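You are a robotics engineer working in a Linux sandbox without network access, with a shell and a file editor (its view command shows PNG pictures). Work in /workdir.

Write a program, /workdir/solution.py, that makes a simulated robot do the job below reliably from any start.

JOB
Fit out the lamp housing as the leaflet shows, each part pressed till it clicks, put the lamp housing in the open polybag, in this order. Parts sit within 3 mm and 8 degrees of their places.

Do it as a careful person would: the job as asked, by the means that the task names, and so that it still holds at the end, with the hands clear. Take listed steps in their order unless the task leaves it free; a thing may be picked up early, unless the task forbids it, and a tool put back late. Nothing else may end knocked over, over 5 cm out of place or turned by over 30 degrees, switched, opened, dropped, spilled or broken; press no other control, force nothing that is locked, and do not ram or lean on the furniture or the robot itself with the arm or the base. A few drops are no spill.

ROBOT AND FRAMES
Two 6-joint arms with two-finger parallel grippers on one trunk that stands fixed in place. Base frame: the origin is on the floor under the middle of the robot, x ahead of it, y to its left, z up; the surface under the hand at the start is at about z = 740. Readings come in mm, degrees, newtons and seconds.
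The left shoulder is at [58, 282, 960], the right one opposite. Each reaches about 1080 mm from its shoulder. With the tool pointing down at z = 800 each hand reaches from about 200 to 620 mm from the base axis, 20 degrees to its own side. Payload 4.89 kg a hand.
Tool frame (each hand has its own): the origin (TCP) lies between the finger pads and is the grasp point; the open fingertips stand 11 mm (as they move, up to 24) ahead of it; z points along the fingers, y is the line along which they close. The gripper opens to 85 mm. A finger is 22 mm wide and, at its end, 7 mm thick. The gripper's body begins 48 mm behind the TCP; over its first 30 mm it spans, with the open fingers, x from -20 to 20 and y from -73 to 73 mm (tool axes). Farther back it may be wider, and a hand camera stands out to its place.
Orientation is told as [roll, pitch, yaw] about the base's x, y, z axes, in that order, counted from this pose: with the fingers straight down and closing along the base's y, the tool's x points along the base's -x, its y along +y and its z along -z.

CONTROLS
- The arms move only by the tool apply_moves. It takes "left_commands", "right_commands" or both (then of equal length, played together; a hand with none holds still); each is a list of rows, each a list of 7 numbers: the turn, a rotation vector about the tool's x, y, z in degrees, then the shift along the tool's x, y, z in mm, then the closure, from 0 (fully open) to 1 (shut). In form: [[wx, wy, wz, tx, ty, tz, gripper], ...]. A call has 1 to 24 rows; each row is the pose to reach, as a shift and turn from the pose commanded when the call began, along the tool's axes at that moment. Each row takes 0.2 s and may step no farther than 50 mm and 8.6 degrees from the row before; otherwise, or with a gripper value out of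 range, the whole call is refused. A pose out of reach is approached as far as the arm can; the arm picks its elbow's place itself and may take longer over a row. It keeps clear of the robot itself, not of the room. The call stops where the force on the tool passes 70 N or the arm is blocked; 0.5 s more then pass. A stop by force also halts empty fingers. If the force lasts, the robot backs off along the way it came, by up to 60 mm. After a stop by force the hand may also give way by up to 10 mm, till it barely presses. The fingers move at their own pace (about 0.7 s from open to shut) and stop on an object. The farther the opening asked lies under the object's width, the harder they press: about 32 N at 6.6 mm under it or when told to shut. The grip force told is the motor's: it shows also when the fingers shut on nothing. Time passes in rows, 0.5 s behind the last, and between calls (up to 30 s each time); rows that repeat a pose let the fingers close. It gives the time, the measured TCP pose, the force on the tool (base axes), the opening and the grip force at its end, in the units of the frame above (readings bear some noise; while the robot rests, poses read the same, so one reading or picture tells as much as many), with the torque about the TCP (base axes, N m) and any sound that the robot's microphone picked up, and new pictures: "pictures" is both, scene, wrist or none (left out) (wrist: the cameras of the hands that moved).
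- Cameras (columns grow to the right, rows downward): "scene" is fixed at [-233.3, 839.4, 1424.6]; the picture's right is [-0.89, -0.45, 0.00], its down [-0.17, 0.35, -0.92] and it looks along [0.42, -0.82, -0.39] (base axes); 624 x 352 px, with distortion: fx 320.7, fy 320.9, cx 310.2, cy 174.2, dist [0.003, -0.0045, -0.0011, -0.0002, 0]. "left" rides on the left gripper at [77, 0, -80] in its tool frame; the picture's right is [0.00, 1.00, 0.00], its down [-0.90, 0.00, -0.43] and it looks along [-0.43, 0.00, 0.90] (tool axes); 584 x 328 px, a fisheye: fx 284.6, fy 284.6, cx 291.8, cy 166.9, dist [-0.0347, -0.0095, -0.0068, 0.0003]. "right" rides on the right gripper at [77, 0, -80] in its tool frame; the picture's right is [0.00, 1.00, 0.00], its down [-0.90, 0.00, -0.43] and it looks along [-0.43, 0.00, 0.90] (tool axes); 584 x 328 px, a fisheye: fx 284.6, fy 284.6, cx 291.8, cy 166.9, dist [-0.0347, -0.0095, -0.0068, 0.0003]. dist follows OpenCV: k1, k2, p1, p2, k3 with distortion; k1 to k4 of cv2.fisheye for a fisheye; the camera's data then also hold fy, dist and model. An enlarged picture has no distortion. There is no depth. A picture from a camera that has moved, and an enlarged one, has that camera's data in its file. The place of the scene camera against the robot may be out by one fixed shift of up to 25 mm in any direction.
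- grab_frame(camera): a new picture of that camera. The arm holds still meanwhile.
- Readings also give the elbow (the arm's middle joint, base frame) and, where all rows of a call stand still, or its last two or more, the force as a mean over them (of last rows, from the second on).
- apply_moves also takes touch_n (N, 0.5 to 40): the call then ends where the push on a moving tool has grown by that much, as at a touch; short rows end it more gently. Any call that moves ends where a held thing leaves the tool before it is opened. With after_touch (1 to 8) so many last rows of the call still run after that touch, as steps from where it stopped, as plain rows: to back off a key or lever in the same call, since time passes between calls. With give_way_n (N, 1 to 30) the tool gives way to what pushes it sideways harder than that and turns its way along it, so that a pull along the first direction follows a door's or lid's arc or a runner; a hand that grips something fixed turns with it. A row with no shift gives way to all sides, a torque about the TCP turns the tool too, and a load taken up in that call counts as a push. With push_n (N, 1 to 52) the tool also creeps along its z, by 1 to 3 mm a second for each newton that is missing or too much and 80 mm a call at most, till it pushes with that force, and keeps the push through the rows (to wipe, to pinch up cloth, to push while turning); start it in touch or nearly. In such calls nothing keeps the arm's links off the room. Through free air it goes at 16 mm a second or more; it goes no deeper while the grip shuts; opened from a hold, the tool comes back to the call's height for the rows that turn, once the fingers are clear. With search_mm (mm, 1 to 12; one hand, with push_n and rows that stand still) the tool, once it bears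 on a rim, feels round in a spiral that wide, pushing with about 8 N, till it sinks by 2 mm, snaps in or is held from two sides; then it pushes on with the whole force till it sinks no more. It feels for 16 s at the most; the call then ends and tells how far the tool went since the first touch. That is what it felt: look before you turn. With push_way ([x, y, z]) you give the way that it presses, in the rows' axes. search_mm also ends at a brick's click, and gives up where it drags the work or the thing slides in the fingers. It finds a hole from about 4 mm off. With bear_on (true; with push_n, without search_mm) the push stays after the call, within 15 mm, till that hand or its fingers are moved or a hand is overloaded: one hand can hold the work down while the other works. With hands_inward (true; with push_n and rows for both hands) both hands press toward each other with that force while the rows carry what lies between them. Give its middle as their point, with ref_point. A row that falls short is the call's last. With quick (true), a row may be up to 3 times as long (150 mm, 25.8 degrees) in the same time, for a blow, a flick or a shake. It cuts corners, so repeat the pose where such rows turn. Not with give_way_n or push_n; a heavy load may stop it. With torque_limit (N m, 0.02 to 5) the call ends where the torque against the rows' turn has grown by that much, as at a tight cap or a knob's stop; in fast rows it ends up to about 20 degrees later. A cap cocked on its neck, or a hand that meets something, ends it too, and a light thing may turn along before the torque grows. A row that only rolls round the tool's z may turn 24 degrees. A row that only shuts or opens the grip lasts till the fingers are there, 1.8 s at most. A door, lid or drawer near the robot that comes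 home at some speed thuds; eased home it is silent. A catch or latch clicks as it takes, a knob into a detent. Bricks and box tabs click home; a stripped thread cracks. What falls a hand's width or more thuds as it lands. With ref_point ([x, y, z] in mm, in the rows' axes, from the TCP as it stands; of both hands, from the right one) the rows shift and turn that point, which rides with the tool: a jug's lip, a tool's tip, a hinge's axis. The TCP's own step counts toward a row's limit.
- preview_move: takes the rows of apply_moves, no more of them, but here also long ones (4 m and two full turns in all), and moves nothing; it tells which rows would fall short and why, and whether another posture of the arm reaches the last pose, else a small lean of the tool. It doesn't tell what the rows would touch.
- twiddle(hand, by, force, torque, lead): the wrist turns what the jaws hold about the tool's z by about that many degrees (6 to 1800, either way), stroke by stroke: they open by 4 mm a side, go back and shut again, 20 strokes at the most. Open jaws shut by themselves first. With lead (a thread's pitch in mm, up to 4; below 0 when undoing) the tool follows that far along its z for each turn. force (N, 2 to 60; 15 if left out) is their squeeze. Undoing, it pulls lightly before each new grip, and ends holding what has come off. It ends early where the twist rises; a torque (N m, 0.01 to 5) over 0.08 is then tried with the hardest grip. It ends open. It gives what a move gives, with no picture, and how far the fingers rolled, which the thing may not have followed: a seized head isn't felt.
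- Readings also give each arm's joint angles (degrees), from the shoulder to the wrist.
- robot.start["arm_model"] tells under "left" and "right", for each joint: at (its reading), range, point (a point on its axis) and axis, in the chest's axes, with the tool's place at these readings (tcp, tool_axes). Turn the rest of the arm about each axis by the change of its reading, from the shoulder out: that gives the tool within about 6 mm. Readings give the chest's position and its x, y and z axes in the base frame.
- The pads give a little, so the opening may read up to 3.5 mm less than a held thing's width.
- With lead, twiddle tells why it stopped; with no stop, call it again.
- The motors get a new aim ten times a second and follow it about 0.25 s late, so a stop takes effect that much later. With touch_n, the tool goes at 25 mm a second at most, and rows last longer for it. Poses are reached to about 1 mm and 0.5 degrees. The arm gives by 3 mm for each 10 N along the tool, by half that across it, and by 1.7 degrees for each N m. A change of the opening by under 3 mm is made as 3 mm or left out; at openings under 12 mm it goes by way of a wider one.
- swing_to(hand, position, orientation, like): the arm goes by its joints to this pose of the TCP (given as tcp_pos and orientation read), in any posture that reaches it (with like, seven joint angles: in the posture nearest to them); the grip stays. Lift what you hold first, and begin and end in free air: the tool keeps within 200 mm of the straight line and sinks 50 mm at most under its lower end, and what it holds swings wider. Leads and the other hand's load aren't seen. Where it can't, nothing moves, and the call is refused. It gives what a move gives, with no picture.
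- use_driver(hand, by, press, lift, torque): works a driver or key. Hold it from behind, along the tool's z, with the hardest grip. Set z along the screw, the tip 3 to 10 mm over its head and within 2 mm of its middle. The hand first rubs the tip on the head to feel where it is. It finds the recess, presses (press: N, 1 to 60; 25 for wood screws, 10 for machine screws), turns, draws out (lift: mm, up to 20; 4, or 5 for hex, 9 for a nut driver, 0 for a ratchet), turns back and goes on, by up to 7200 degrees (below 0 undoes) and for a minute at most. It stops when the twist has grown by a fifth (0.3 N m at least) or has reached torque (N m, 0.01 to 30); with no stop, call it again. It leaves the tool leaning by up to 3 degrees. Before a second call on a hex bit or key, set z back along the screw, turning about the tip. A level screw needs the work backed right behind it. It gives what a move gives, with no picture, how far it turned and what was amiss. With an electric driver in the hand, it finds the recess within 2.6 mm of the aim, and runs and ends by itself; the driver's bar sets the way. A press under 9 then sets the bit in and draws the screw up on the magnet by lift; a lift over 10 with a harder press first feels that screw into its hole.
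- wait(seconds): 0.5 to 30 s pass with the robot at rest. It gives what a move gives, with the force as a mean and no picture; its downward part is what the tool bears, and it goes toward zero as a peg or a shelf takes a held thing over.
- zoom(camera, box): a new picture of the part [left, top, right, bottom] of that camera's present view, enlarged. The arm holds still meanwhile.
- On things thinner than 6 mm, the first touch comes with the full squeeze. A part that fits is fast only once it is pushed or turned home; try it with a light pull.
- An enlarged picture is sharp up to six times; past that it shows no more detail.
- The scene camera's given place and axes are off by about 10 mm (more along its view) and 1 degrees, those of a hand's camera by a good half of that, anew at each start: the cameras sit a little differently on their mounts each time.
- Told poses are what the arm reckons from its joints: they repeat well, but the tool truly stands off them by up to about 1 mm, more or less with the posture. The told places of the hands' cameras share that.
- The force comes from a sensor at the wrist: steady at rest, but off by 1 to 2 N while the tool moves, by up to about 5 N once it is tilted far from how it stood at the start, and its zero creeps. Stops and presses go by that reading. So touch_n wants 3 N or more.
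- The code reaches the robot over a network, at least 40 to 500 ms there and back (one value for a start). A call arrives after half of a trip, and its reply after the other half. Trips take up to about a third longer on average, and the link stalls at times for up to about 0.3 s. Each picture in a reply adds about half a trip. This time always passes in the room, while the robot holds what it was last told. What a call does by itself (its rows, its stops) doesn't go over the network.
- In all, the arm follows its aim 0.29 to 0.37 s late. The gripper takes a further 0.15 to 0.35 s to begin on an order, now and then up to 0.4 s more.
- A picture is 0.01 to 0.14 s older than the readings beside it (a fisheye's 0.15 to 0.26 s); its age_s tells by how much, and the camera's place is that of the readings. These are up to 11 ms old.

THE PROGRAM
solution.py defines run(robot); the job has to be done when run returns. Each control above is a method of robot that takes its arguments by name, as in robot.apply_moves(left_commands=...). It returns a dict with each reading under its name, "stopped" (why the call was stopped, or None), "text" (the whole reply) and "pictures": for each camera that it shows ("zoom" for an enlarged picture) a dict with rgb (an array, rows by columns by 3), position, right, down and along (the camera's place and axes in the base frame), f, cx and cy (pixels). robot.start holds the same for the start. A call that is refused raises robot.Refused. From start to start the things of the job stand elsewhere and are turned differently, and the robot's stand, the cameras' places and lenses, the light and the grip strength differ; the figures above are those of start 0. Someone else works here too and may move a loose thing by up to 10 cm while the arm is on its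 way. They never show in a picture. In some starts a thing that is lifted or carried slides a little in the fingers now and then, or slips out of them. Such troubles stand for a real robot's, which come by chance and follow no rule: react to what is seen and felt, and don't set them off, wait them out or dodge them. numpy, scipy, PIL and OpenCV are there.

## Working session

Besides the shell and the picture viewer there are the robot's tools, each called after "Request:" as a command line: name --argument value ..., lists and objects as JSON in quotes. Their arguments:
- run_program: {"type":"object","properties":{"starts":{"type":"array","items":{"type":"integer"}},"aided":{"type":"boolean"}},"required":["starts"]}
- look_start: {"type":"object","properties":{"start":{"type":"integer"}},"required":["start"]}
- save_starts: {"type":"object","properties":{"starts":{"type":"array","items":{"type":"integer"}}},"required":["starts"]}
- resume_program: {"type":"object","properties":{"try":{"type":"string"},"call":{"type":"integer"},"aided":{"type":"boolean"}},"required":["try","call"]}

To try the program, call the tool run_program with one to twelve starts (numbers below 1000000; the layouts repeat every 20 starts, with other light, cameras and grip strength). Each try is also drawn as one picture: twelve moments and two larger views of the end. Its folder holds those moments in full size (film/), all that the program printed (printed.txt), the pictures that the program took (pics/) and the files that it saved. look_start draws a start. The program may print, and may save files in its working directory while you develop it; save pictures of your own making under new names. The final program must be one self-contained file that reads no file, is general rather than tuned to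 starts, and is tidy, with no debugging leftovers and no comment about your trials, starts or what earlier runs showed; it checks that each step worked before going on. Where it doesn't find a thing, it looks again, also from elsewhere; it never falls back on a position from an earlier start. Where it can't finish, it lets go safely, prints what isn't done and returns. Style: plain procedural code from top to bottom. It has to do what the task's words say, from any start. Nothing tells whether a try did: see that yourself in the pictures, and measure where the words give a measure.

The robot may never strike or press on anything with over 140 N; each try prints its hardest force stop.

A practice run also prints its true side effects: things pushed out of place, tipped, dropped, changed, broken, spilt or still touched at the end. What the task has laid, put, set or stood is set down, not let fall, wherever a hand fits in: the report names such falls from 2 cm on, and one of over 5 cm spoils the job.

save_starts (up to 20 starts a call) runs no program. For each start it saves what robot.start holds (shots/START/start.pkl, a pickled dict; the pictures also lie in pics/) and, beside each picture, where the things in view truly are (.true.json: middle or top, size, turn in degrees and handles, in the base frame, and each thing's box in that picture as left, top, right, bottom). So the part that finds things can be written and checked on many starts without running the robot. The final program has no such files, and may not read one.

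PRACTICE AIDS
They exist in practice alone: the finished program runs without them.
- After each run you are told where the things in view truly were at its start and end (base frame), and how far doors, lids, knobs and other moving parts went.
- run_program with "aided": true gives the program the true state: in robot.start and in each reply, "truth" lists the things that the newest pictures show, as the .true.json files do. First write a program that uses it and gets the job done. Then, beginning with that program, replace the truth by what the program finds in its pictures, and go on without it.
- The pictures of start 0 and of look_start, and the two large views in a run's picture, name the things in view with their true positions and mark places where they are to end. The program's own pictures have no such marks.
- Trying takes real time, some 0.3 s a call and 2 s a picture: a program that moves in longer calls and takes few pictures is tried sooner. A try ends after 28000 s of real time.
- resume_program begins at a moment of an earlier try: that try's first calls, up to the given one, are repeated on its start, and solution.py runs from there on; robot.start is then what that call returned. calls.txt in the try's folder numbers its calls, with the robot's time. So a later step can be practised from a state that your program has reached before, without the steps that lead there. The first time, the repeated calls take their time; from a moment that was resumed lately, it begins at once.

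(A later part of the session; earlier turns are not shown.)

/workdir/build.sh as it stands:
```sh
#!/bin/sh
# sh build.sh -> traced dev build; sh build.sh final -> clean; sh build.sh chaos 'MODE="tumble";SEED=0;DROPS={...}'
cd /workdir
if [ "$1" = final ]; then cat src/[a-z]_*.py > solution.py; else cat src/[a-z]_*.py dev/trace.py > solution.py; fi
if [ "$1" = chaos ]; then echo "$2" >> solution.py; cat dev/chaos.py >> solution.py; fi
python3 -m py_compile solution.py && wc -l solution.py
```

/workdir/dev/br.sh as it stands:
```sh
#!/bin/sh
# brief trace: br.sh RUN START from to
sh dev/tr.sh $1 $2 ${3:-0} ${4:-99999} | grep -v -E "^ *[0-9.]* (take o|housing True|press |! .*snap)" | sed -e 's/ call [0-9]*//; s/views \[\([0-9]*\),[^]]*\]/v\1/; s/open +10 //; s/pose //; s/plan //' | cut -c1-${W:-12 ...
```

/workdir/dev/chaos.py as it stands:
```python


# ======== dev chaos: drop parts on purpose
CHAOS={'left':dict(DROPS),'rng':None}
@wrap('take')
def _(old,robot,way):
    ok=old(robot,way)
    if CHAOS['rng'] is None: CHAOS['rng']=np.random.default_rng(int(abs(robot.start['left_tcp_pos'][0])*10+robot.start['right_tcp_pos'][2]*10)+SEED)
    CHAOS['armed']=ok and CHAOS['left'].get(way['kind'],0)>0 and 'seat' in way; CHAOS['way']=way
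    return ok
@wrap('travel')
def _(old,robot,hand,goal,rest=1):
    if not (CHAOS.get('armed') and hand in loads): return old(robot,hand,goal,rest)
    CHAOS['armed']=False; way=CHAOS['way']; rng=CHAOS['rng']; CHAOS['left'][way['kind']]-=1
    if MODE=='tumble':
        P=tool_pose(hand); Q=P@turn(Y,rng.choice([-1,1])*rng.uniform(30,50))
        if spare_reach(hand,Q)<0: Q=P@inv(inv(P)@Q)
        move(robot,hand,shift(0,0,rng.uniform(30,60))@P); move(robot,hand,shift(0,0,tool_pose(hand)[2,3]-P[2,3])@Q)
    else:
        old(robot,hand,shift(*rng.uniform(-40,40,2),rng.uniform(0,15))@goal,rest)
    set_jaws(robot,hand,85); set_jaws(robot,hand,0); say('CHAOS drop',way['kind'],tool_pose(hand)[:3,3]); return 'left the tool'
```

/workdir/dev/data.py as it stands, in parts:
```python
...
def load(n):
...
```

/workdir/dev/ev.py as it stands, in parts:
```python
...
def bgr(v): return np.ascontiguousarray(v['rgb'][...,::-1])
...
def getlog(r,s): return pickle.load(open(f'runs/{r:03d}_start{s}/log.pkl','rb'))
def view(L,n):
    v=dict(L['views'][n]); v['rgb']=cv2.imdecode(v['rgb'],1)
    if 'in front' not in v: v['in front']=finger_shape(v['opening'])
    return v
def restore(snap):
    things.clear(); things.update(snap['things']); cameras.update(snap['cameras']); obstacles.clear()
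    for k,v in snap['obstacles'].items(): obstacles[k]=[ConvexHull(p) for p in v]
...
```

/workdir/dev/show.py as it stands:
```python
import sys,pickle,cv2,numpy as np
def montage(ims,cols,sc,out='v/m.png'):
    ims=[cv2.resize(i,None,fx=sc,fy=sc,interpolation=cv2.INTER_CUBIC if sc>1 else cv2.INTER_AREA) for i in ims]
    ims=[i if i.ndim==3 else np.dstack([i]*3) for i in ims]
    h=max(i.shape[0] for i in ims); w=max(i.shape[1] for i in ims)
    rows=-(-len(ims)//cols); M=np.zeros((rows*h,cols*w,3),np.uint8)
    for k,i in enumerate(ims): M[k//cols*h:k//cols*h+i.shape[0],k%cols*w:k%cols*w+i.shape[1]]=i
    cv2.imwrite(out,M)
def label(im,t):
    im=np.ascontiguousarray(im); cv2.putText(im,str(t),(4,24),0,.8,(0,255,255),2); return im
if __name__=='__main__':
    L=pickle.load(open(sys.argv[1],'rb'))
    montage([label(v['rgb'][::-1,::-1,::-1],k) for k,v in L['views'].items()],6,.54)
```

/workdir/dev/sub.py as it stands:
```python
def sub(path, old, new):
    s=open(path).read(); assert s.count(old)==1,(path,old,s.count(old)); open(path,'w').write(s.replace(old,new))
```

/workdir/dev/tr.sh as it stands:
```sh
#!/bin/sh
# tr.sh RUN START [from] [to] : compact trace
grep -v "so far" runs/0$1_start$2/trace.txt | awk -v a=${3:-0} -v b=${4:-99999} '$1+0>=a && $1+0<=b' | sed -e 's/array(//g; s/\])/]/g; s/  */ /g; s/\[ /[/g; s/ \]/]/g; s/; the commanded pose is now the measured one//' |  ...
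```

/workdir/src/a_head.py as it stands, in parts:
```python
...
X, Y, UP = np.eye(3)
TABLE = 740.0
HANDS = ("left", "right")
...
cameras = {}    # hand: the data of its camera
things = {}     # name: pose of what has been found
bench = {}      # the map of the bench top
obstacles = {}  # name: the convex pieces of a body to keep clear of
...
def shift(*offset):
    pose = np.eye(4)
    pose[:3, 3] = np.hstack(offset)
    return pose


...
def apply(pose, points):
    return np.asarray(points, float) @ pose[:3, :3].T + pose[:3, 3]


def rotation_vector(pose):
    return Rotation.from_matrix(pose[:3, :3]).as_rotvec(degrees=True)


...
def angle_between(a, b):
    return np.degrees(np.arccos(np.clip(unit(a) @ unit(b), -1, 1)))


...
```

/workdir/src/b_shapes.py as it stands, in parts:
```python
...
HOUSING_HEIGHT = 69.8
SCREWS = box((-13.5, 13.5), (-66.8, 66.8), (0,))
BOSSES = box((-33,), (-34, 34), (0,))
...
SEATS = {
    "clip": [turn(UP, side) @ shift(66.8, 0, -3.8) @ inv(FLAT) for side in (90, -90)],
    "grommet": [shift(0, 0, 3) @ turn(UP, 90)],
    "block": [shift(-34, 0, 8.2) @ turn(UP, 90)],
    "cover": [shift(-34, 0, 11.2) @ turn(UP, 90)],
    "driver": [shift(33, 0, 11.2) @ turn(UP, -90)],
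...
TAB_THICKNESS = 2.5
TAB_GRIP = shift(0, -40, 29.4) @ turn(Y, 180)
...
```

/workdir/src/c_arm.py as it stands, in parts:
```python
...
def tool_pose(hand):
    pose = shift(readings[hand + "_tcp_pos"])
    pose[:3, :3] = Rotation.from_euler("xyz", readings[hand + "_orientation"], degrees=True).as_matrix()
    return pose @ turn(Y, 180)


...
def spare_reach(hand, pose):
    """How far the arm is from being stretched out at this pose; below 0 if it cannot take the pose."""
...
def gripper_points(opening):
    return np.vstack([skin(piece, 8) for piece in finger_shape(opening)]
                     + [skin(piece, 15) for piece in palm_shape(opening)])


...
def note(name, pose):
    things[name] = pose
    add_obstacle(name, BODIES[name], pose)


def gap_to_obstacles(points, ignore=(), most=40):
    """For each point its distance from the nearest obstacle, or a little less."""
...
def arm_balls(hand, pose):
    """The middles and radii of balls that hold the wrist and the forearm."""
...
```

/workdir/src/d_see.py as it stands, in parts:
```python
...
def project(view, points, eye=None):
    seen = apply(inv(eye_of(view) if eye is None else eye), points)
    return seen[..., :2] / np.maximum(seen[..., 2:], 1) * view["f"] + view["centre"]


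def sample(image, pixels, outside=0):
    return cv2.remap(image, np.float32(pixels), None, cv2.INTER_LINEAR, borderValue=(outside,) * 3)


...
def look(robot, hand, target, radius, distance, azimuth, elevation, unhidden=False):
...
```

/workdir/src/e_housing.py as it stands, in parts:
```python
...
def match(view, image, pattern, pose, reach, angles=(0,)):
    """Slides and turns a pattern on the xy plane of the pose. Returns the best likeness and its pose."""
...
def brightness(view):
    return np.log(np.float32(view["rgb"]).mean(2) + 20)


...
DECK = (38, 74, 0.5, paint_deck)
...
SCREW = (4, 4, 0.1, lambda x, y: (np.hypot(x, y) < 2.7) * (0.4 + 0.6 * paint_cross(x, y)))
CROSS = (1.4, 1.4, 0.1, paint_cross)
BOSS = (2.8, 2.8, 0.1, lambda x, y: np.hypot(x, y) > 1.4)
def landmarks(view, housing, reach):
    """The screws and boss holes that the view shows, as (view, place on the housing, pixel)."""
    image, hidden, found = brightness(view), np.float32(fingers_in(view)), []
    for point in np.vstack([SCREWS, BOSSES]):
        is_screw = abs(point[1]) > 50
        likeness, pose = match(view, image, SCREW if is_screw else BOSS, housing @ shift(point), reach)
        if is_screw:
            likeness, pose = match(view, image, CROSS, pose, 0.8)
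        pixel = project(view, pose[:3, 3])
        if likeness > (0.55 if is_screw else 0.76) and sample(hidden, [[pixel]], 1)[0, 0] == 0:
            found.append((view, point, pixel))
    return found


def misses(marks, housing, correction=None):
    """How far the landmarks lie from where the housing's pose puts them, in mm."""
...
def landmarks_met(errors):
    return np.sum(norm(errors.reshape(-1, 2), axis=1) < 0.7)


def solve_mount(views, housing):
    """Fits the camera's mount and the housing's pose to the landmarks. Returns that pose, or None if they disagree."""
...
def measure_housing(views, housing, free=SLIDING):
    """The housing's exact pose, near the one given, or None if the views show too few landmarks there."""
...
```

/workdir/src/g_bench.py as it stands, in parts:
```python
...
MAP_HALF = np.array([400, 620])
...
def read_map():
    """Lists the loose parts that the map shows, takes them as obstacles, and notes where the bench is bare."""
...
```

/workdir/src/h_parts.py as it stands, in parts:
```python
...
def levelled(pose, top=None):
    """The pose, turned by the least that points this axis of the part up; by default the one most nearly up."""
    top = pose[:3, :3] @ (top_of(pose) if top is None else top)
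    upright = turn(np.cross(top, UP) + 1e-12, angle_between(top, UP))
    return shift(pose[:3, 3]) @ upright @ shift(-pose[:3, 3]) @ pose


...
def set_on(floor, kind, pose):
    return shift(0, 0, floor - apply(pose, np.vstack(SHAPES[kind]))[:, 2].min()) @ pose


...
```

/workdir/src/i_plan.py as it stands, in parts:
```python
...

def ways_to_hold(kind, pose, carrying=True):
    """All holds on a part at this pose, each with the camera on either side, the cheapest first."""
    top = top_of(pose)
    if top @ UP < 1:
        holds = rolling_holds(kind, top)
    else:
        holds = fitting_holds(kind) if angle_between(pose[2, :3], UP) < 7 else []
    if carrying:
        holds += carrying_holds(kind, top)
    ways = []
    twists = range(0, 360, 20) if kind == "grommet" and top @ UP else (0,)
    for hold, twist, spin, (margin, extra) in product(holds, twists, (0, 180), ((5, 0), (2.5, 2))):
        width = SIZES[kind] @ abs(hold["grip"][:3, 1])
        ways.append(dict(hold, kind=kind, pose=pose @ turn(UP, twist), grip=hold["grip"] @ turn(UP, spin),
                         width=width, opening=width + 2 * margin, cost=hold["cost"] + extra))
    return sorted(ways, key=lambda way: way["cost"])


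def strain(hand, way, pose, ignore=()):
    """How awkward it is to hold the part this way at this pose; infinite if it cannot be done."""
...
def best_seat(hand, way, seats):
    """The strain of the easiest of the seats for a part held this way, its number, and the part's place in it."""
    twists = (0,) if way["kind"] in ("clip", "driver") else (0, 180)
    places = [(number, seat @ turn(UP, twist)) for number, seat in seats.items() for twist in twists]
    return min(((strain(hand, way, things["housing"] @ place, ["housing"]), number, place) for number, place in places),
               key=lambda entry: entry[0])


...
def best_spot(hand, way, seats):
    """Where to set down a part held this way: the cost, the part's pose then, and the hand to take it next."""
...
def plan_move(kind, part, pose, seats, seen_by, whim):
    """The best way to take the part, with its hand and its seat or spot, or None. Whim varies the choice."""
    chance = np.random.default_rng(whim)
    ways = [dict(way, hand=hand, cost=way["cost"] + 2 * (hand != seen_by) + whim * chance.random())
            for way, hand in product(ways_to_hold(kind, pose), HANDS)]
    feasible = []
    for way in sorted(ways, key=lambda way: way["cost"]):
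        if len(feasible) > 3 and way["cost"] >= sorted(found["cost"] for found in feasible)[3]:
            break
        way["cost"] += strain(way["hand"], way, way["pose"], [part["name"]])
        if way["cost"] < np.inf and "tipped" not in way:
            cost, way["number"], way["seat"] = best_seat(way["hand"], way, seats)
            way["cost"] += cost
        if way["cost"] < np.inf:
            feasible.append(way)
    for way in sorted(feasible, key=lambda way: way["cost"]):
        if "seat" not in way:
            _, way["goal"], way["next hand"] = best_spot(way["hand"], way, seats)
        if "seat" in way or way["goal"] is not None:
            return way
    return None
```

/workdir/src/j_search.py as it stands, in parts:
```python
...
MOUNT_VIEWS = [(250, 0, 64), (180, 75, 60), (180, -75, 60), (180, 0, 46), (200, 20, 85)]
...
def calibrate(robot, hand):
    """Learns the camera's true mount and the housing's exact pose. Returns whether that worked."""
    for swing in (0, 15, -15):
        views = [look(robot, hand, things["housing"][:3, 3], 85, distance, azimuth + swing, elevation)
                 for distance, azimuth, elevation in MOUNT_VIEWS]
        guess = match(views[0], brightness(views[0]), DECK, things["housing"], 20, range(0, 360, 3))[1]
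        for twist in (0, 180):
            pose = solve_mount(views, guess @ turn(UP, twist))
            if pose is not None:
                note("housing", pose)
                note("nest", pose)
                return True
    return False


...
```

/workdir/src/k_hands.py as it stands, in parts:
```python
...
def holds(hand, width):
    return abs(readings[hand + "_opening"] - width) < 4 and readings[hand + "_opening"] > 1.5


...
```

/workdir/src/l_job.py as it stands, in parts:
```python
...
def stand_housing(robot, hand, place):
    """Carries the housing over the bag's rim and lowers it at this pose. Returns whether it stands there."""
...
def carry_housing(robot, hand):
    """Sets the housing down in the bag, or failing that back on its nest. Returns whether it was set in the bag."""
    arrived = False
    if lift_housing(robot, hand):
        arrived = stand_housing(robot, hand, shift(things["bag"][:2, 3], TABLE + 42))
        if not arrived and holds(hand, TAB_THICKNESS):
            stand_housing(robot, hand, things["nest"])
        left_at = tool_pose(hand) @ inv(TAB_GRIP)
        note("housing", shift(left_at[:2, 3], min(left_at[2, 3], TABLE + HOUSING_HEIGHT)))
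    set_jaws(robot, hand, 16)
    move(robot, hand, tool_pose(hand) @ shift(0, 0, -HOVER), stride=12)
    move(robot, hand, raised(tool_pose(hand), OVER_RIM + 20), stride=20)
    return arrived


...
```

```bash
cd /workdir && W=150 sh dev/br.sh 34 61 190 670; echo; W=150 sh dev/br.sh 34 66 200 310; python3 dev/ev.py 2>&1 | tail -3; tail -12 dev/ev.py
```

```text
 224.7 housing False [0. 0.] -0.0 v28
 224.7 SEAT FAILED
 228.8 ! left [771.4 76.9 812.2] F [0.8, -0.9, 0.6] o 0.0 ['stopped in row 10 (left hand): the held thing left the tool']
 255.2 clip right 0.86 ([793.1, 122.6, 743.3], [-19., -0., -98.], -5) v33
 255.2 right cost 5.1 close y tilt 50 roll 108 to [747. 230.] next left
 280.9 TAKE FAILED o 23.9 grip N 0.1 missed [0. 0. 0.]
 301.8 clip right 0.88 ([792.4, 112.9, 743.3], [-19., -0., -98.], 0) v38
 301.8 right cost 5.7 close y tilt 34 roll 108 to [647. -20.] next left
 [0.6 0.1 -0.1] 
 368.2 clip left 0.87 ([642.7, -10.9, 744.1], [-0., -0., 100.], -61) v43
 368.2 left cost 0.5 close y tilt 23 SEAT 0
 [-0.1 -0.3 5.7] 6N [1.1 0. 0.1] 4N
 472.6 clip left 0.90 ([903.5, 321.3, 746.9], [0., 100., -0.], 64) v50
 472.6 left cost 4.0 close x tilt 0 roll 50 to [772. 80.] next right
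 497.8 ! left [898.3 302.5 820.] F [0.5, 0.3, -0.2] o 2.8 ['stopped in row 5 (left hand): the held thing left the tool']
 545.9 clip left 0.90 ([910.9, 339.4, 743.3], [-19., 0., -98.], 120) v58
 545.9 left cost 13.8 close y tilt 11 roll 0 to [772. 80.] next left
 [0.7 0.1 2.5] 
 601.3 clip left 0.87 ([772.7, 80.2, 743.3], [-19., 0., -98.], 119) v63
 601.3 NO PLAN
 624.0 clip left 0.08 ([756.5, 9.6, 743.3], [-19., -0., -98.], 0) v67
 646.1 clip left 0.90 ([772.2, 79.6, 743.3], [-19., 0., -98.], 119) v71
 646.1 NO PLAN
 669.9 clip left 0.88 ([772.9, 80.1, 743.3], [-19., 0., -98.], 119) v75
 669.9 NO PLAN

 219.8 clip left 0.89 ([876.2, 74.2, 746.9], [-0., 100., 0.], -27) v30
 219.8 left cost 4.0 close x tilt 0 roll 50 to [722. 155.] next right
 240.2 ! left [727.6 164.2 802.2] F [0.5, 0.1, 0.6] o 2.3 ['stopped in row 10 (left hand): the held thing left the tool']
 263.3 clip right 0.90 ([705.3, 119.2, 743.3], [-19., 0., -98.], 163) v35
 263.3 NO PLAN
 282.2 clip right 0.91 ([705.6, 118.8, 743.3], [-19., 0., -98.], 163) v39
 282.2 NO PLAN
 303.0 clip right 0.90 ([705.7, 118.7, 743.3], [-19., 0., -98.], 163) v43
 303.0 NO PLAN
  File "/workdir/dev/show.py", line 5, in montage
    h=max(i.shape[0] for i in ims); w=max(i.shape[1] for i in ims)
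ValueError: max() iterable argument is empty
            if kind is None: out.append(label(cv2.resize(bgr(v),(300,300)),f'{tag}{n}')); continue
            pose=v['tool']@inv(P)
        else: pose=P if P is not None else shift(part['middle'])
        out.append(label(crop(v,overlay(v,SHAPES[kind],pose),pose[:3,3],48 if kind=='driver' else 34),f'{tag}{n}'))
    return out
if __name__=='__main__':
    ims=[]
    for a in sys.argv[1:]:
        r,s,sel=a.split(':'); L=getlog(int(r),s)
        for e in L['events']:
            if sel==e[0] or sel==e[0]+e[1].__str__() or any(str(n) in sel.split(',') for n in e[2]): ims+=show(L,e,s+'/')
    montage(ims,min(6,len(ims)),1)
```

```bash
cd /workdir && cat > dev/t25.py <<'E'
# why no plan: t25.py RUN:START:view
import sys
args=sys.argv[1:]; sys.argv=sys.argv[:1]
exec(open('dev/ev.py').read().split('def show')[0])
ims=[]
for a in args:
    r,s,n=map(int,a.split(':')); L=getlog(r,s)
    what,kind,ns,part,sc,P,snap=[e for e in L['events'] if e[0]=='pose' and n in e[2]][0]; restore(snap)
    bench.update({k:(np.float32(v) if k in('tones','quality') else v) for k,v in L['bench'].items()}); keep=dict(obstacles); read_map()
    final=dict(obstacles); obstacles.clear(); obstacles.update(keep)
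    print(a,kind,part['name'],P[:3,3],'housing',things['housing'][:2,3])
    m=np.uint8(np.clip(np.dstack([bench['tones'][...,2]*100+128,bench['tones'][...,2]*100+128,bench['tones'][...,2]*100+128-200*bench['tones'][...,0]]),0,255)); m[bench['quality']==0]=0
    for k,hs in obstacles.items():
        if k=='table': continue
        for h in hs: cv2.polylines(m,[cv2.convexHull(np.int32((h.points[:,:2]-bench['middle'][:2,3]+MAP_HALF)[:,::-1]))],True,(0,255,0) if k==part['name'] else (0,0,255))
    c=np.int32(P[:2,3]-bench['middle'][:2,3]+MAP_HALF); ims.append(cv2.resize(m[c[0]-150:c[0]+150,c[1]-150:c[1]+150][::-1,::-1],None,fx=1.6,fy=1.6))
    ims.append(cv2.resize(bgr(view(L,ns[0]-1)),(480,480)))
    res=[]
    for w,h in product(ways_to_hold(kind,P),HANDS):
        T=w['pose']@w['grip']
        if spare_reach(h,T)<4: continue
        pts=gripper_points(round(w['opening'])); mm,rr=arm_balls(h,T)
        gaps={k:min(gap_to_obstacles(apply(T,pts),[o for o in obstacles if o!=k])-4*(pts[:,2]<-14)) for k in obstacles if k!=part['name']}
        k=min(gaps,key=gaps.get); res.append((round(gaps[k],1),k,round((gap_to_obstacles(mm,most=110)-rr).min()),round(w['cost'],1),h))
    res.sort(key=lambda r:-min(r[0],r[2])); print(len(res),[tuple(map(str,r)) for r in res[:3]])
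    t0=time.time(); w=plan_move(kind,part,P,dict(enumerate(SEATS[kind])),'left',0); print('plan',None if w is None else (w['hand'],w['cost']),time.time()-t0)
montage(ims,4 if len(ims)>2 else 2,.8)
E
python3 dev/t25.py 34:61:63 34:66:35
```

```text
34:61:63 clip part 4 [772.74  80.2  743.29] housing [ 761.92 -100.82]
648 [('7.3', 'table', '36', '17.0', 'left'), ('7.3', 'table', '36', '17.0', 'right'), ('7.3', 'table', '36', '17.0', 'left')]
plan None 1.475764274597168
34:66:35 clip part 1 [705.28 119.19 743.29] housing [711.53 -49.92]
590 [('7.3', 'table', '36', '17.0', 'left'), ('7.3', 'table', '36', '17.0', 'right'), ('7.3', 'table', '36', '17.0', 'right')]
plan None 1.7346837520599365
```

View /workdir/v/m.png

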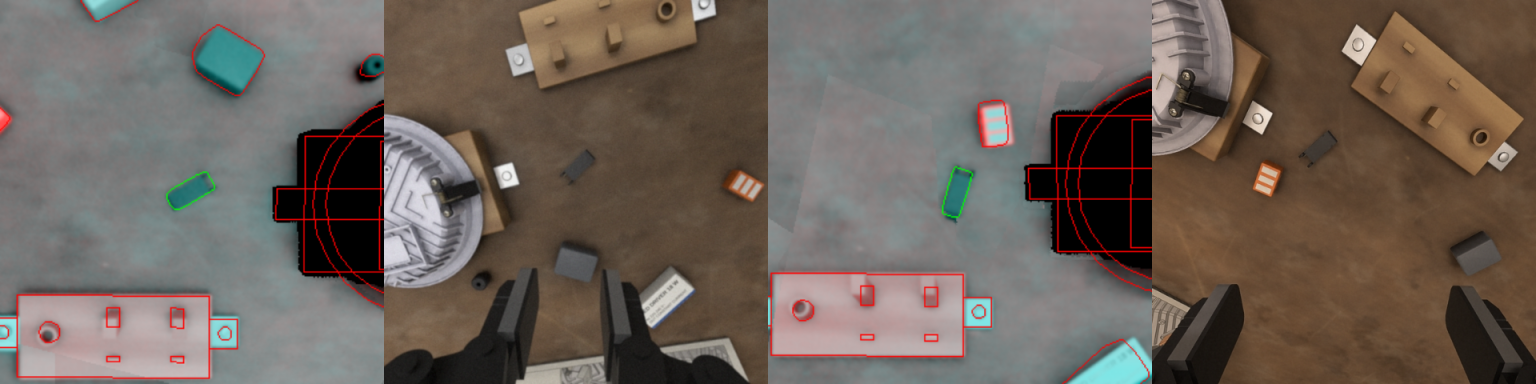

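```bash
cd /workdir && python3 - <<'E'
s=open('src/i_plan.py').read()
s=s[:s.index('    feasible = []')]+'''    best, least = None, np.inf
    for way in sorted(ways, key=lambda way: way["cost"]):
        cost, hand = way["cost"], way["hand"]
        if cost < least:
            cost += strain(hand, way, way["pose"], [part["name"]])
        if cost < least and "tipped" not in way:
            extra, way["number"], way["seat"] = best_seat(hand, way, seats)
            cost += extra
        if cost < least and "tipped" in way:
            _, way["goal"], way["next hand"] = best_spot(hand, way, seats)
        if cost < least and ("seat" in way or way["goal"] is not None):
            best, least = way, cost
    return best


'''
open('src/i_plan.py','w').write(s)
E
python3 dev/t25.py 34:61:63 34:66:35 | grep plan; cat > dev/t26.py <<'E'
# show views: t26.py cols scale RUN:START:v,v,v
import sys
args=sys.argv[1:]; sys.argv=sys.argv[:1]
exec(open('dev/ev.py').read().split('def crop')[0])
ims=[]
for a in args[2:]:
    r,s,ns=a.split(':'); L=getlog(int(r),s)
    ims+=[label(bgr(view(L,int(n))),f'{s}/{n}') for n in ns.split(',')]
montage(ims,int(args[0]),float(args[1]))
E
python3 dev/t26.py 4 .6 34:61:28,29,30,31 34:57:73,74,75,76 34:67:78,79,80,81; sh dev/tr.sh 34 57 770 999 | cut -c1-150; sh dev/tr.sh 34 67 690 999 | cut -c1-150
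```

```text
plan ('left', np.float64(13.514923993592648)) 1.4667088985443115
plan ('left', np.float64(13.514923993592648)) 2.074049234390259
 774.1 carried
 784.1 housing False [0. 0.] 0.0 views [73, 74, 75, 76]
 800.8 search housing True [608.8 -387.6 772.8] tilt 0.2 yaw 0.5 views 77
 804.9 bag 0.74 [612.4 -387.8] -1 view 81
 808.0 END cpu 47 calls 407
 [0.2 -0.1 4.1] 
 698.0 carried
 706.9 housing False [0. 0.] 0.0 views [78, 79, 80, 81]
 722.6 search housing True [714.8 -236.7 773.] tilt 0.5 yaw 0.2 views 82
 726.8 bag 0.74 [713.9 -237.9] -1 view 86
 730.2 END cpu 46 calls 392
```

View /workdir/v/m.png

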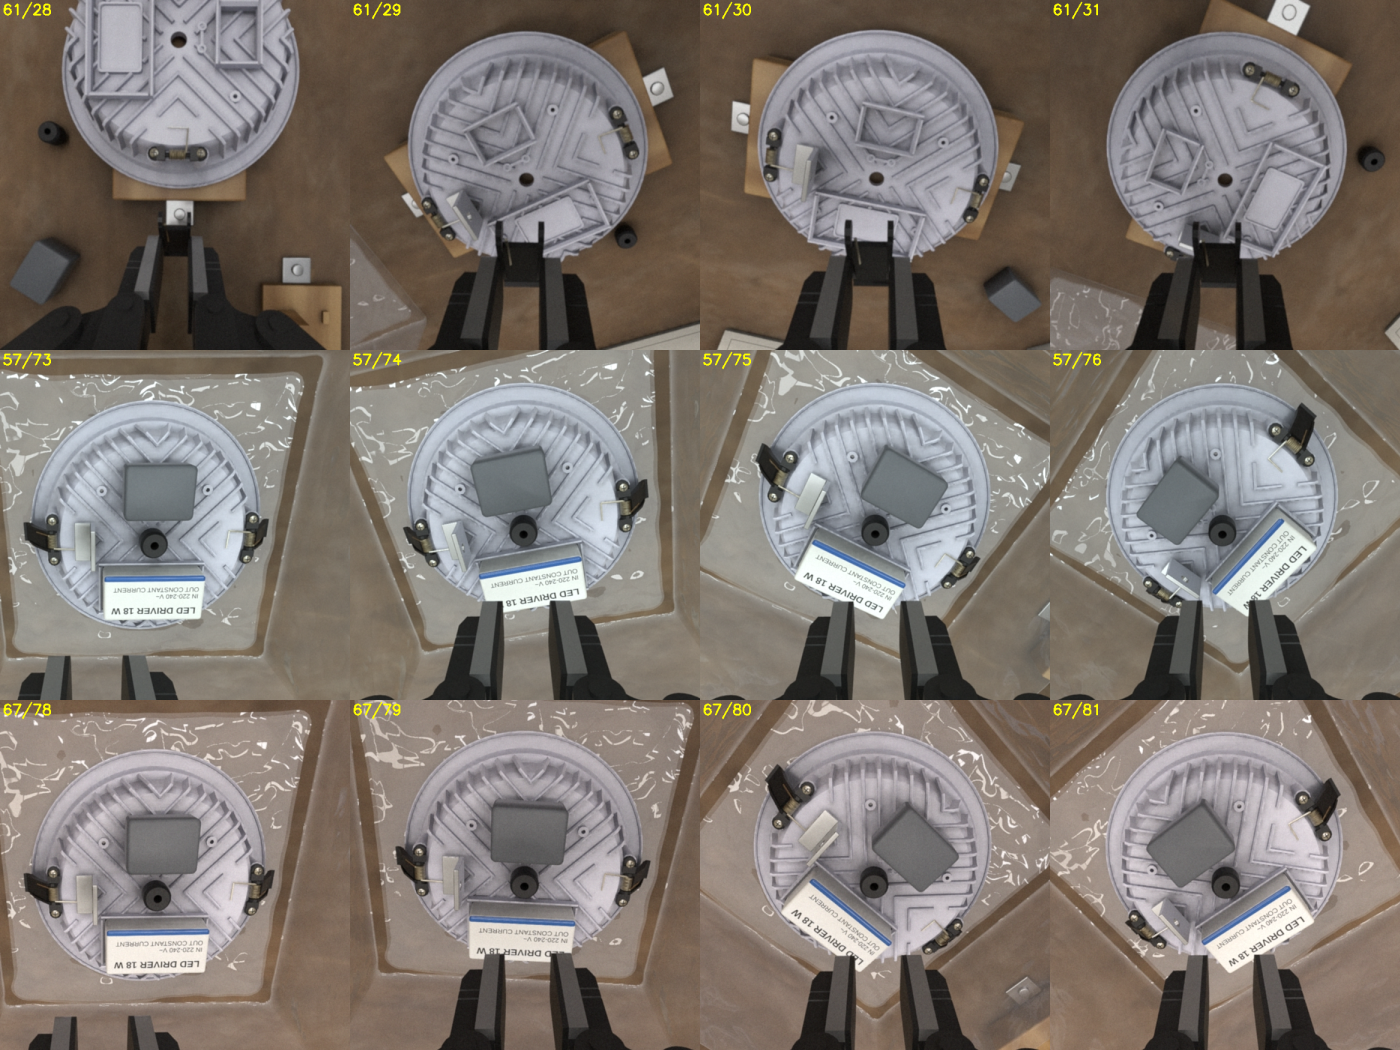

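```bash
cd /workdir && cat > dev/t27.py <<'E'
import sys
args=sys.argv[1:]; sys.argv=sys.argv[:1]
exec(open('dev/ev.py').read().split('def crop')[0])
for a in args:
    r,s,ns=a.split(':'); L=getlog(int(r),s)
    for n in map(int,ns.split(',')):
        ev=[e for e in L['events'] if n in e[2]]; restore(ev[0][6] if ev else L['events'][0][6]); v=view(L,n); image=brightness(v); out=[]
        for point in np.vstack([SCREWS,BOSSES]):
            sc=abs(point[1])>50
            l1,pose=match(v,image,SCREW if sc else BOSS,things['housing']@shift(point),6); l2=l1
            if sc: l2,pose=match(v,image,CROSS,pose,.8)
            d=(inv(things['housing'])@pose)[:2,3]-point[:2]; out.append('%.2f/%.2f(%4.1f %4.1f)'%(l1,l2,*d))
        print(s,n,'%.1fpx/mm'%(v['f']/norm(v['told'][:3,3]-things['housing'][:3,3])),' '.join(out))
E
python3 dev/t27.py 34:61:28,29,30,31,8,9,10,11,12; grep housing runs/034_start61/trace.txt | cut -c1-100 | head -5
cat >> dev/t25.py <<'E'
for w in ways_to_hold(kind,P,False):
    if w['opening']-w['width']<9: continue
    lying=shift(-w['pose'][:3,3])@levelled(w['pose']); goal=set_on(TABLE,kind,lying@w['tipped']); pts=gripper_points(round(w['opening']))
    low=lambda T: (apply(T,pts)[:,2]-4*(pts[:,2]<-14)).min()-TABLE
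    A,B=w['pose']@w['grip'],goal@w['grip']
    print('cost %.1f tilt %.0f low %.1f | tipped tilt %.0f low %.1f'%(w['cost'],angle_between(A[:3,2],-UP),low(A),angle_between(B[:3,2],-UP),low(B)+2),['%.1f'%strain(h,w,w['pose'],[part['name']]) for h in HANDS],[best_spot(h,w,dict(enumerate(SEATS[kind])))[0].__round__(1) for h in HANDS])
E
python3 dev/t25.py 34:61:63 | tail -24
```

```text
61 28 2.4px/mm 0.01/0.02(-5.1 -6.6) 0.52/0.50(-0.2 -0.2) 0.01/0.02(-5.1 -6.6) 0.44/0.53(-0.1 -0.2) 0.01/0.01(-6.0  1.2) 0.89/0.89(-0.4 -0.2)
61 29 2.6px/mm 0.68/0.36(-0.5 -0.5) 0.73/0.53(-0.1 -0.8) 0.56/0.38(-0.5 -0.7) 0.36/0.35( 2.7  5.0) 0.86/0.86(-0.5 -0.7) 0.86/0.86(-0.4 -0.8)
61 30 2.6px/mm 0.64/0.43(-0.5 -0.8) 0.67/0.34(-0.3 -0.9) 0.43/0.11( 3.5  3.5) 0.44/0.06(-0.5  5.2) 0.88/0.88(-0.6 -0.8) 0.87/0.87(-0.4 -0.8)
61 31 2.6px/mm 0.70/0.18(-0.3 -0.1) 0.70/0.69( 0.1 -0.5) 0.40/0.34(-2.5  3.9) 0.53/0.67( 0.1 -0.5) 0.85/0.85(-0.4 -0.5) 0.88/0.88(-0.2 -0.5)
61 8 3.2px/mm 0.65/0.41(-0.3 -0.5) 0.78/0.63( 0.1 -0.8) 0.52/0.51(-0.3 -0.8) 0.41/0.12( 5.1 -1.6) 0.88/0.88(-0.2 -0.8) 0.89/0.89(-0.1 -0.8)
61 9 3.1px/mm 0.70/0.60(-0.1 -0.7) 0.70/-0.00(-0.1 -1.5) 0.47/0.21( 4.3 -0.1) 0.62/0.33(-0.2 -1.3) 0.88/0.88(-0.2 -0.7) 0.88/0.88(-0.2 -0.7)
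61 10 3.1px/mm 0.54/0.57(-0.3  2.0) 0.56/0.70(-0.1 -0.8) 0.50/-0.07(-4.7  2.5) 0.76/0.85( 0.1 -0.9) 0.85/0.85(-0.2 -0.6) 0.88/0.88( 0.0 -0.7)
61 11 3.0px/mm 0.69/-0.14(-1.0  0.3) 0.77/0.56(-0.1 -0.8) 0.50/0.16(-1.7  2.1) 0.58/0.68( 0.0 -0.8) 0.86/0.86(-0.3 -0.7) 0.89/0.89( 0.0 -0.8)
61 12 3.0px/mm 0.65/0.49(-0.3 -0.8) 0.68/0.53( 0.0 -0.7) 0.53/0.48(-0.3 -0.8) 0.35/0.52( 0.0 -0.7) 0.89/0.89(-0.3 -0.8) 0.87/0.87(-0.2 -0.7)
  98.8 survey True {'housing': ([762.0, -100.0], 0), 'nest': ([762.0, -100.0], 0), 'leaflet': ([1002
 224.7 housing False [0. 0.] -0.0 views [28, 29, 30, 31]
 404.3 housing True [-0.3 -1. ] -0.2 views [47, 48]
cost 4.0 tilt 72 low -56.8 | tipped tilt 47 low 10.9 ['inf', 'inf'] [np.float64(2.2), np.float64(2.2)]
cost 4.0 tilt 72 low -10.0 | tipped tilt 47 low 10.6 ['inf', 'inf'] [np.float64(2.2), np.float64(2.2)]
cost 4.0 tilt 50 low -6.2 | tipped tilt 47 low 11.5 ['inf', 'inf'] [np.float64(2.2), np.float64(2.2)]
cost 4.0 tilt 50 low 1.6 | tipped tilt 47 low 11.2 ['inf', 'inf'] [np.float64(2.2), np.float64(2.2)]
cost 4.3 tilt 56 low -21.4 | tipped tilt 63 low 9.6 ['inf', 'inf'] [np.float64(2.2), np.float64(3.5)]
cost 4.3 tilt 56 low -0.8 | tipped tilt 63 low -27.4 ['inf', 'inf'] [inf, inf]
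cost 4.3 tilt 34 low 2.2 | tipped tilt 63 low 10.2 ['inf', 'inf'] [np.float64(2.2), np.float64(2.6)]
cost 4.3 tilt 34 low 2.2 | tipped tilt 63 low -26.9 ['inf', '0.0'] [inf, inf]
cost 4.7 tilt 64 low -39.5 | tipped tilt 55 low 10.2 ['inf', 'inf'] [np.float64(2.2), np.float64(2.2)]
cost 4.7 tilt 64 low -0.7 | tipped tilt 55 low -8.7 ['inf', 'inf'] [inf, inf]
cost 4.7 tilt 42 low 1.9 | tipped tilt 55 low 10.7 ['inf', 'inf'] [np.float64(2.2), np.float64(2.2)]
cost 4.7 tilt 42 low 1.9 | tipped tilt 55 low -8.1 ['inf', 'inf'] [inf, inf]
cost 5.0 tilt 72 low -55.6 | tipped tilt 47 low 10.6 ['inf', 'inf'] [np.float64(2.2), np.float64(2.2)]
cost 5.0 tilt 72 low -8.8 | tipped tilt 47 low 10.3 ['inf', 'inf'] [np.float64(2.2), np.float64(2.2)]
cost 5.0 tilt 50 low -5.0 | tipped tilt 47 low 11.1 ['inf', 'inf'] [np.float64(2.2), np.float64(2.2)]
cost 5.0 tilt 50 low 2.8 | tipped tilt 47 low 10.8 ['inf', 'inf'] [np.float64(2.2), np.float64(2.2)]
cost 5.3 tilt 56 low -20.2 | tipped tilt 63 low 9.3 ['inf', 'inf'] [np.float64(2.2), np.float64(3.5)]
cost 5.3 tilt 56 low 0.3 | tipped tilt 63 low -27.8 ['inf', 'inf'] [inf, inf]
cost 5.3 tilt 34 low 3.4 | tipped tilt 63 low 9.8 ['inf', 'inf'] [np.float64(2.2), np.float64(2.6)]
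cost 5.3 tilt 34 low 3.4 | tipped tilt 63 low -27.3 ['inf', '0.0'] [inf, inf]
cost 5.7 tilt 64 low -38.3 | tipped tilt 55 low 9.8 ['inf', 'inf'] [np.float64(2.2), np.float64(2.2)]
cost 5.7 tilt 64 low 0.5 | tipped tilt 55 low -9.0 ['inf', 'inf'] [inf, inf]
cost 5.7 tilt 42 low 3.1 | tipped tilt 55 low 10.3 ['inf', 'inf'] [np.float64(2.2), np.float64(2.2)]
cost 5.7 tilt 42 low 3.1 | tipped tilt 55 low -8.5 ['inf', 'inf'] [inf, inf]
```

```bash
cd /workdir && python3 - <<'E'
import sys; sys.path.insert(0,'dev')
from sub import sub
sub('src/e_housing.py','''        is_screw = abs(point[1]) > 50
        likeness, pose = match(view, image, SCREW if is_screw else BOSS, housing @ shift(point), reach)
        if is_screw:
            likeness, pose = match(view, image, CROSS, pose, 0.8)
        pixel = project(view, pose[:3, 3])
        if likeness > (0.55 if is_screw else 0.76) and sample(hidden, [[pixel]], 1)[0, 0] == 0:
''','''        pattern, least = (SCREW, 0.6) if abs(point[1]) > 50 else (BOSS, 0.76)
        likeness, pose = match(view, image, pattern, housing @ shift(point), reach)
        if pattern is SCREW:
            cross = match(view, image, CROSS, pose, 0.8)
            likeness, pose = cross if cross[0] > least else (likeness, pose)
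        pixel = project(view, pose[:3, 3])
        if likeness > least and sample(hidden, [[pixel]], 1)[0, 0] == 0:
''')
sub('src/i_plan.py','''def ways_to_hold(kind, pose, carrying=True):''','''def can_set_down(way):
    """Whether the gripper stays above the bench when the part is set down from this hold."""
    tool = set_on(0, way["kind"], levelled(way["pose"]) @ way["tipped"]) @ way["grip"]
    points = gripper_points(round(way["opening"]))
    return (apply(tool, points)[:, 2] - 4 * (points[:, 2] < -14)).min() > -1.7


def ways_to_hold(kind, pose, carrying=True):''')
sub('src/i_plan.py','''    return sorted(ways, key=lambda way: way["cost"])


def strain''','''    return sorted((way for way in ways if "tipped" not in way or can_set_down(way)), key=lambda way: way["cost"])


def strain''')
sub('src/l_job.py','''        arrived = stand_housing(robot, hand, shift(things["bag"][:2, 3], TABLE + 42))
        if not arrived and holds(hand, TAB_THICKNESS):
            stand_housing(robot, hand, things["nest"])
        left_at = tool_pose(hand) @ inv(TAB_GRIP)
        note("housing", shift(left_at[:2, 3], min(left_at[2, 3], TABLE + HOUSING_HEIGHT)))
''','''        place = shift(things["bag"][:2, 3], TABLE + 40.5)
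        arrived = stand_housing(robot, hand, place)
        if not arrived and holds(hand, TAB_THICKNESS):
            stand_housing(robot, hand, things["nest"])
        note("housing", place if arrived else shift((tool_pose(hand) @ inv(TAB_GRIP))[:2, 3], things["nest"][2, 3]))
''')
E
cat > dev/t28.py <<'E'
# landmark statistics on the calibration views and housing looks of a run
import sys
args=sys.argv[1:]; sys.argv=sys.argv[:1]
exec(open('dev/ev.py').read().split('def crop')[0])
for d in sorted(glob.glob(f'runs/0{args[0]}_*')):
    L=pickle.load(open(d+'/log.pkl','rb')); out=[]
    restore(L['events'][0][6]); H=things['housing']
    for h,ns in (('left',range(8,13)),('right',range(13,18))):
        vs=[view(L,n) for n in ns]
        if any(v['hand']!=h for v in vs): out.append('?'); continue
        old=cameras[h]['correction']; cameras[h]['correction']=np.eye(4); P=solve_mount(vs,H)
        if P is None: out.append('FAIL'); cameras[h]['correction']=old; continue
        m=[x for v in vs for x in landmarks(v,P,1)]; e=misses(m,P)
        out.append('%s %d/%d rms %.2f dH %.2f'%(h[0],landmarks_met(e),len(m),np.sqrt(np.mean(e**2)),norm((P-H)[:3,3])))
    for e in L['events']:
        if e[0]=='housing' and e[1]:
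            restore(e[6]); P=measure_housing([view(L,e[2][0])],things['housing']); out.append('-' if P is None else '%.1f'%norm((P-things['housing'])[:3,3]))
    print(d[-7:],' '.join(out))
E
python3 dev/t28.py 34; sed -i 's/^for w in ways_to_hold.*/for w in []:/' dev/t25.py; cat >> dev/t25.py <<'E'
w=plan_move(kind,part,P,dict(enumerate(SEATS[kind])),'left',0); Q=set_on(740,kind,w['goal']@inv(w['tipped'])@w['settled']); del obstacles[part['name']]
t0=time.time(); w=plan_move(kind,{'name':''},Q,dict(enumerate(SEATS[kind])),w['next hand'],0); print('then',w['cost'],norm(rotation_vector(w['tipped'])),time.time()-t0)
E
python3 dev/t25.py 34:61:63 | tail -2;  python3 dev/t25.py 34:66:35 | tail -2
```

```text
start57 l 30/30 rms 0.12 dH 0.73 r 27/30 rms 0.24 dH 0.01 0.0 - 0.1 0.0 0.0 -
start60 l 28/30 rms 0.20 dH 1.09 ? 0.1 - 0.0 0.0 0.0 0.0
start61 l 17/22 rms 0.32 dH 0.80 r 27/28 rms 0.15 dH 0.00 - -
start62 l 27/27 rms 0.20 dH 0.52 r 27/28 rms 0.21 dH 0.02 0.0 0.0 0.0 0.0 0.0 0.0
start63 l 25/28 rms 0.24 dH 1.06 r 26/28 rms 0.29 dH 0.08 0.0 0.0 0.0 0.1 0.1 -
start64 l 28/29 rms 0.17 dH 1.16 r 28/29 rms 0.24 dH 0.01 0.0 0.1 0.0 0.0 0.0 0.3 0.0
start65 l 29/29 rms 0.14 dH 0.72 r 28/28 rms 0.12 dH 0.01 0.0 0.0 0.0 0.0 0.0 -
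start66 l 24/25 rms 0.18 dH 0.97 r 26/27 rms 0.17 dH 0.01 0.0
start67 l 30/30 rms 0.09 dH 1.11 r 28/29 rms 0.24 dH 0.07 0.0 0.1 0.0 0.0 0.0 -
start68 l 22/25 rms 0.21 dH 1.05 r 24/25 rms 0.27 dH 0.07 0.1 0.1 0.2 0.1 0.2 -
start69 l 27/28 rms 0.19 dH 1.24 r 28/28 rms 0.27 dH 0.03 0.0 0.1 0.0 0.0 0.0 - 0.0
start70 l 27/28 rms 0.16 dH 0.85 r 29/30 rms 0.22 dH 0.03 - - 0.1 0.1 0.0 -
plan ('left', np.float64(13.514923993592648)) 0.40185070037841797
then 4.0 107.99999999999999 0.21936559677124023
plan ('left', np.float64(13.514923993592648)) 0.5750067234039307
then 4.0 107.99999999999999 0.3096787929534912
```

```bash
cd /workdir && sh dev/tr.sh 34 61 255 302 | cut -c1-170; echo; sh dev/tr.sh 34 67 100 145 | cut -c1-170; echo; sh dev/tr.sh 34 64 585 700 | cut -c1-200; echo; sh dev/tr.sh 34 69 585 630 | cut -c1-200; python3 dev/ev.py 34:63:53 34:63:30 34:61:33 34:67:19
```

```text
 255.2 pose clip right 0.86 ([793.1, 122.6, 743.3], [-19., -0., -98.], -5) views [33, 34, 35] call 99
 255.2 plan right cost 5.1 close y tilt 50 open +10 roll 108 to [747. 230.] next left
 280.9 TAKE FAILED o 23.9 grip N 0.1 missed [0. 0. 0.] call 108
 301.8 pose clip right 0.88 ([792.4, 112.9, 743.3], [-19., -0., -98.], 0) views [38, 39, 40] call 117
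 301.8 plan right cost 5.7 close y tilt 34 open +10 roll 108 to [647. -20.] next left

 100.2 pose clip left 0.92 ([781.4, 193.5, 746.9], [0., 100., -0.], 117) views [19, 20, 21] call 50
 100.2 plan left cost 12.5 close z tilt 0 open +10 roll 0 to [697. 280.] next left
 121.2 TAKE FAILED o 17.8 grip N 0.0 missed [0. 0. 0.] call 59
 134.6 pose clip left 0.91 ([781.5, 193.2, 746.9], [0., 100., -0.], 108) views [24, 25, 26] call 67
 134.6 plan left cost 9.1 close x tilt 10 open +5 roll 54 to [697. 280.] next left

 [0.3 0.6 9.9] 8N [0.6 -0. 10.2] 3N [-0.5 0.3 10.2] 3N [0.3 1.2 9.9] 5N [-0.1 -0.6 12.5] 3N [0.1 -0. 9.9] 8N
 624.6 SEAT FAILED
 [0.3 -0.7 9.1] 
 655.8 pose driver left 0.99 ([722. , 229.1, 751.], [0., 0., 100.], 151) views [66, 67, 68] call 373
 655.8 plan left cost 0.1 close x tilt 0 open +10 SEAT 0
 675.6 take o 65.9 grip N 42.8 missed [0.4 -0. 0.3] call 382
 681.3 housing True [-0.2 -0.4] -0.0 views [70]
 [-0.2 -0. 1.4] 4N

 [-0.1 -0.3 9.3] 6N [1.4 0.2 9.4] 4N [-1.5 -0.3 9.6] 4N [-0.2 0.7 9.5] 4N [-0.1 -0.5 11.6] 9N [0.2 0.1 9.3] 5N
 627.6 SEAT FAILED
```

View /workdir/v/m.png

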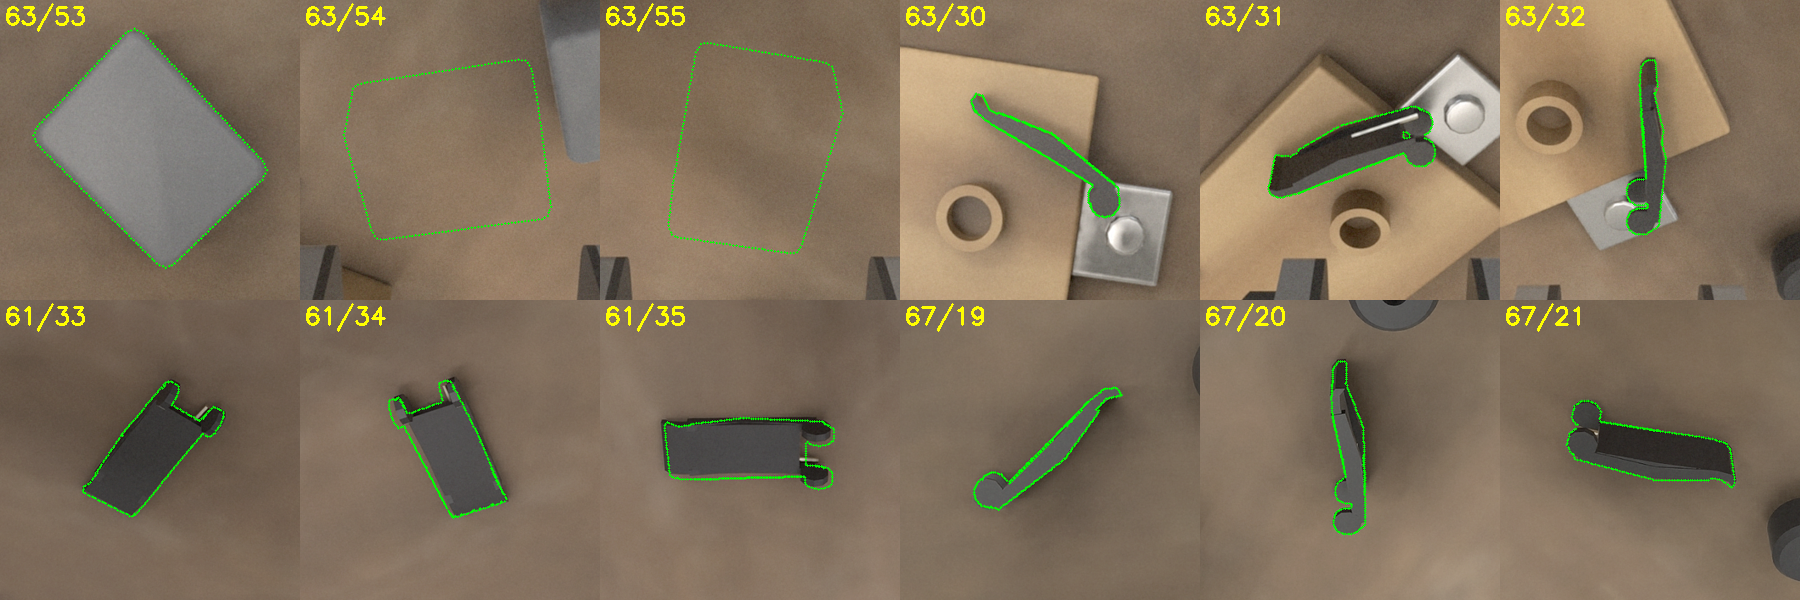

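```bash
cd /workdir && python3 - <<'E'
import sys; sys.path.insert(0,'dev')
from sub import sub
sub('src/j_search.py','''    for swing in (0, 15, -15):
        views = [look(robot, hand, things["housing"][:3, 3], 85, distance, azimuth + swing, elevation)
                 for distance, azimuth, elevation in MOUNT_VIEWS]
        guess = match(views[0], brightness(views[0]), DECK,''','''    views = []
    for swing in (0, 15, -15):
        views += [look(robot, hand, things["housing"][:3, 3], 85, distance, azimuth + swing, elevation)
                  for distance, azimuth, elevation in MOUNT_VIEWS]
        guess = match(views[-1], brightness(views[-1]), DECK,''')
E
grep -n "MOUNT_VIEWS =" src/j_search.py; sh build.sh
```

```text
7:MOUNT_VIEWS = [(250, 0, 64), (180, 75, 60), (180, -75, 60), (180, 0, 46), (200, 20, 85)]
1550 solution.py
```

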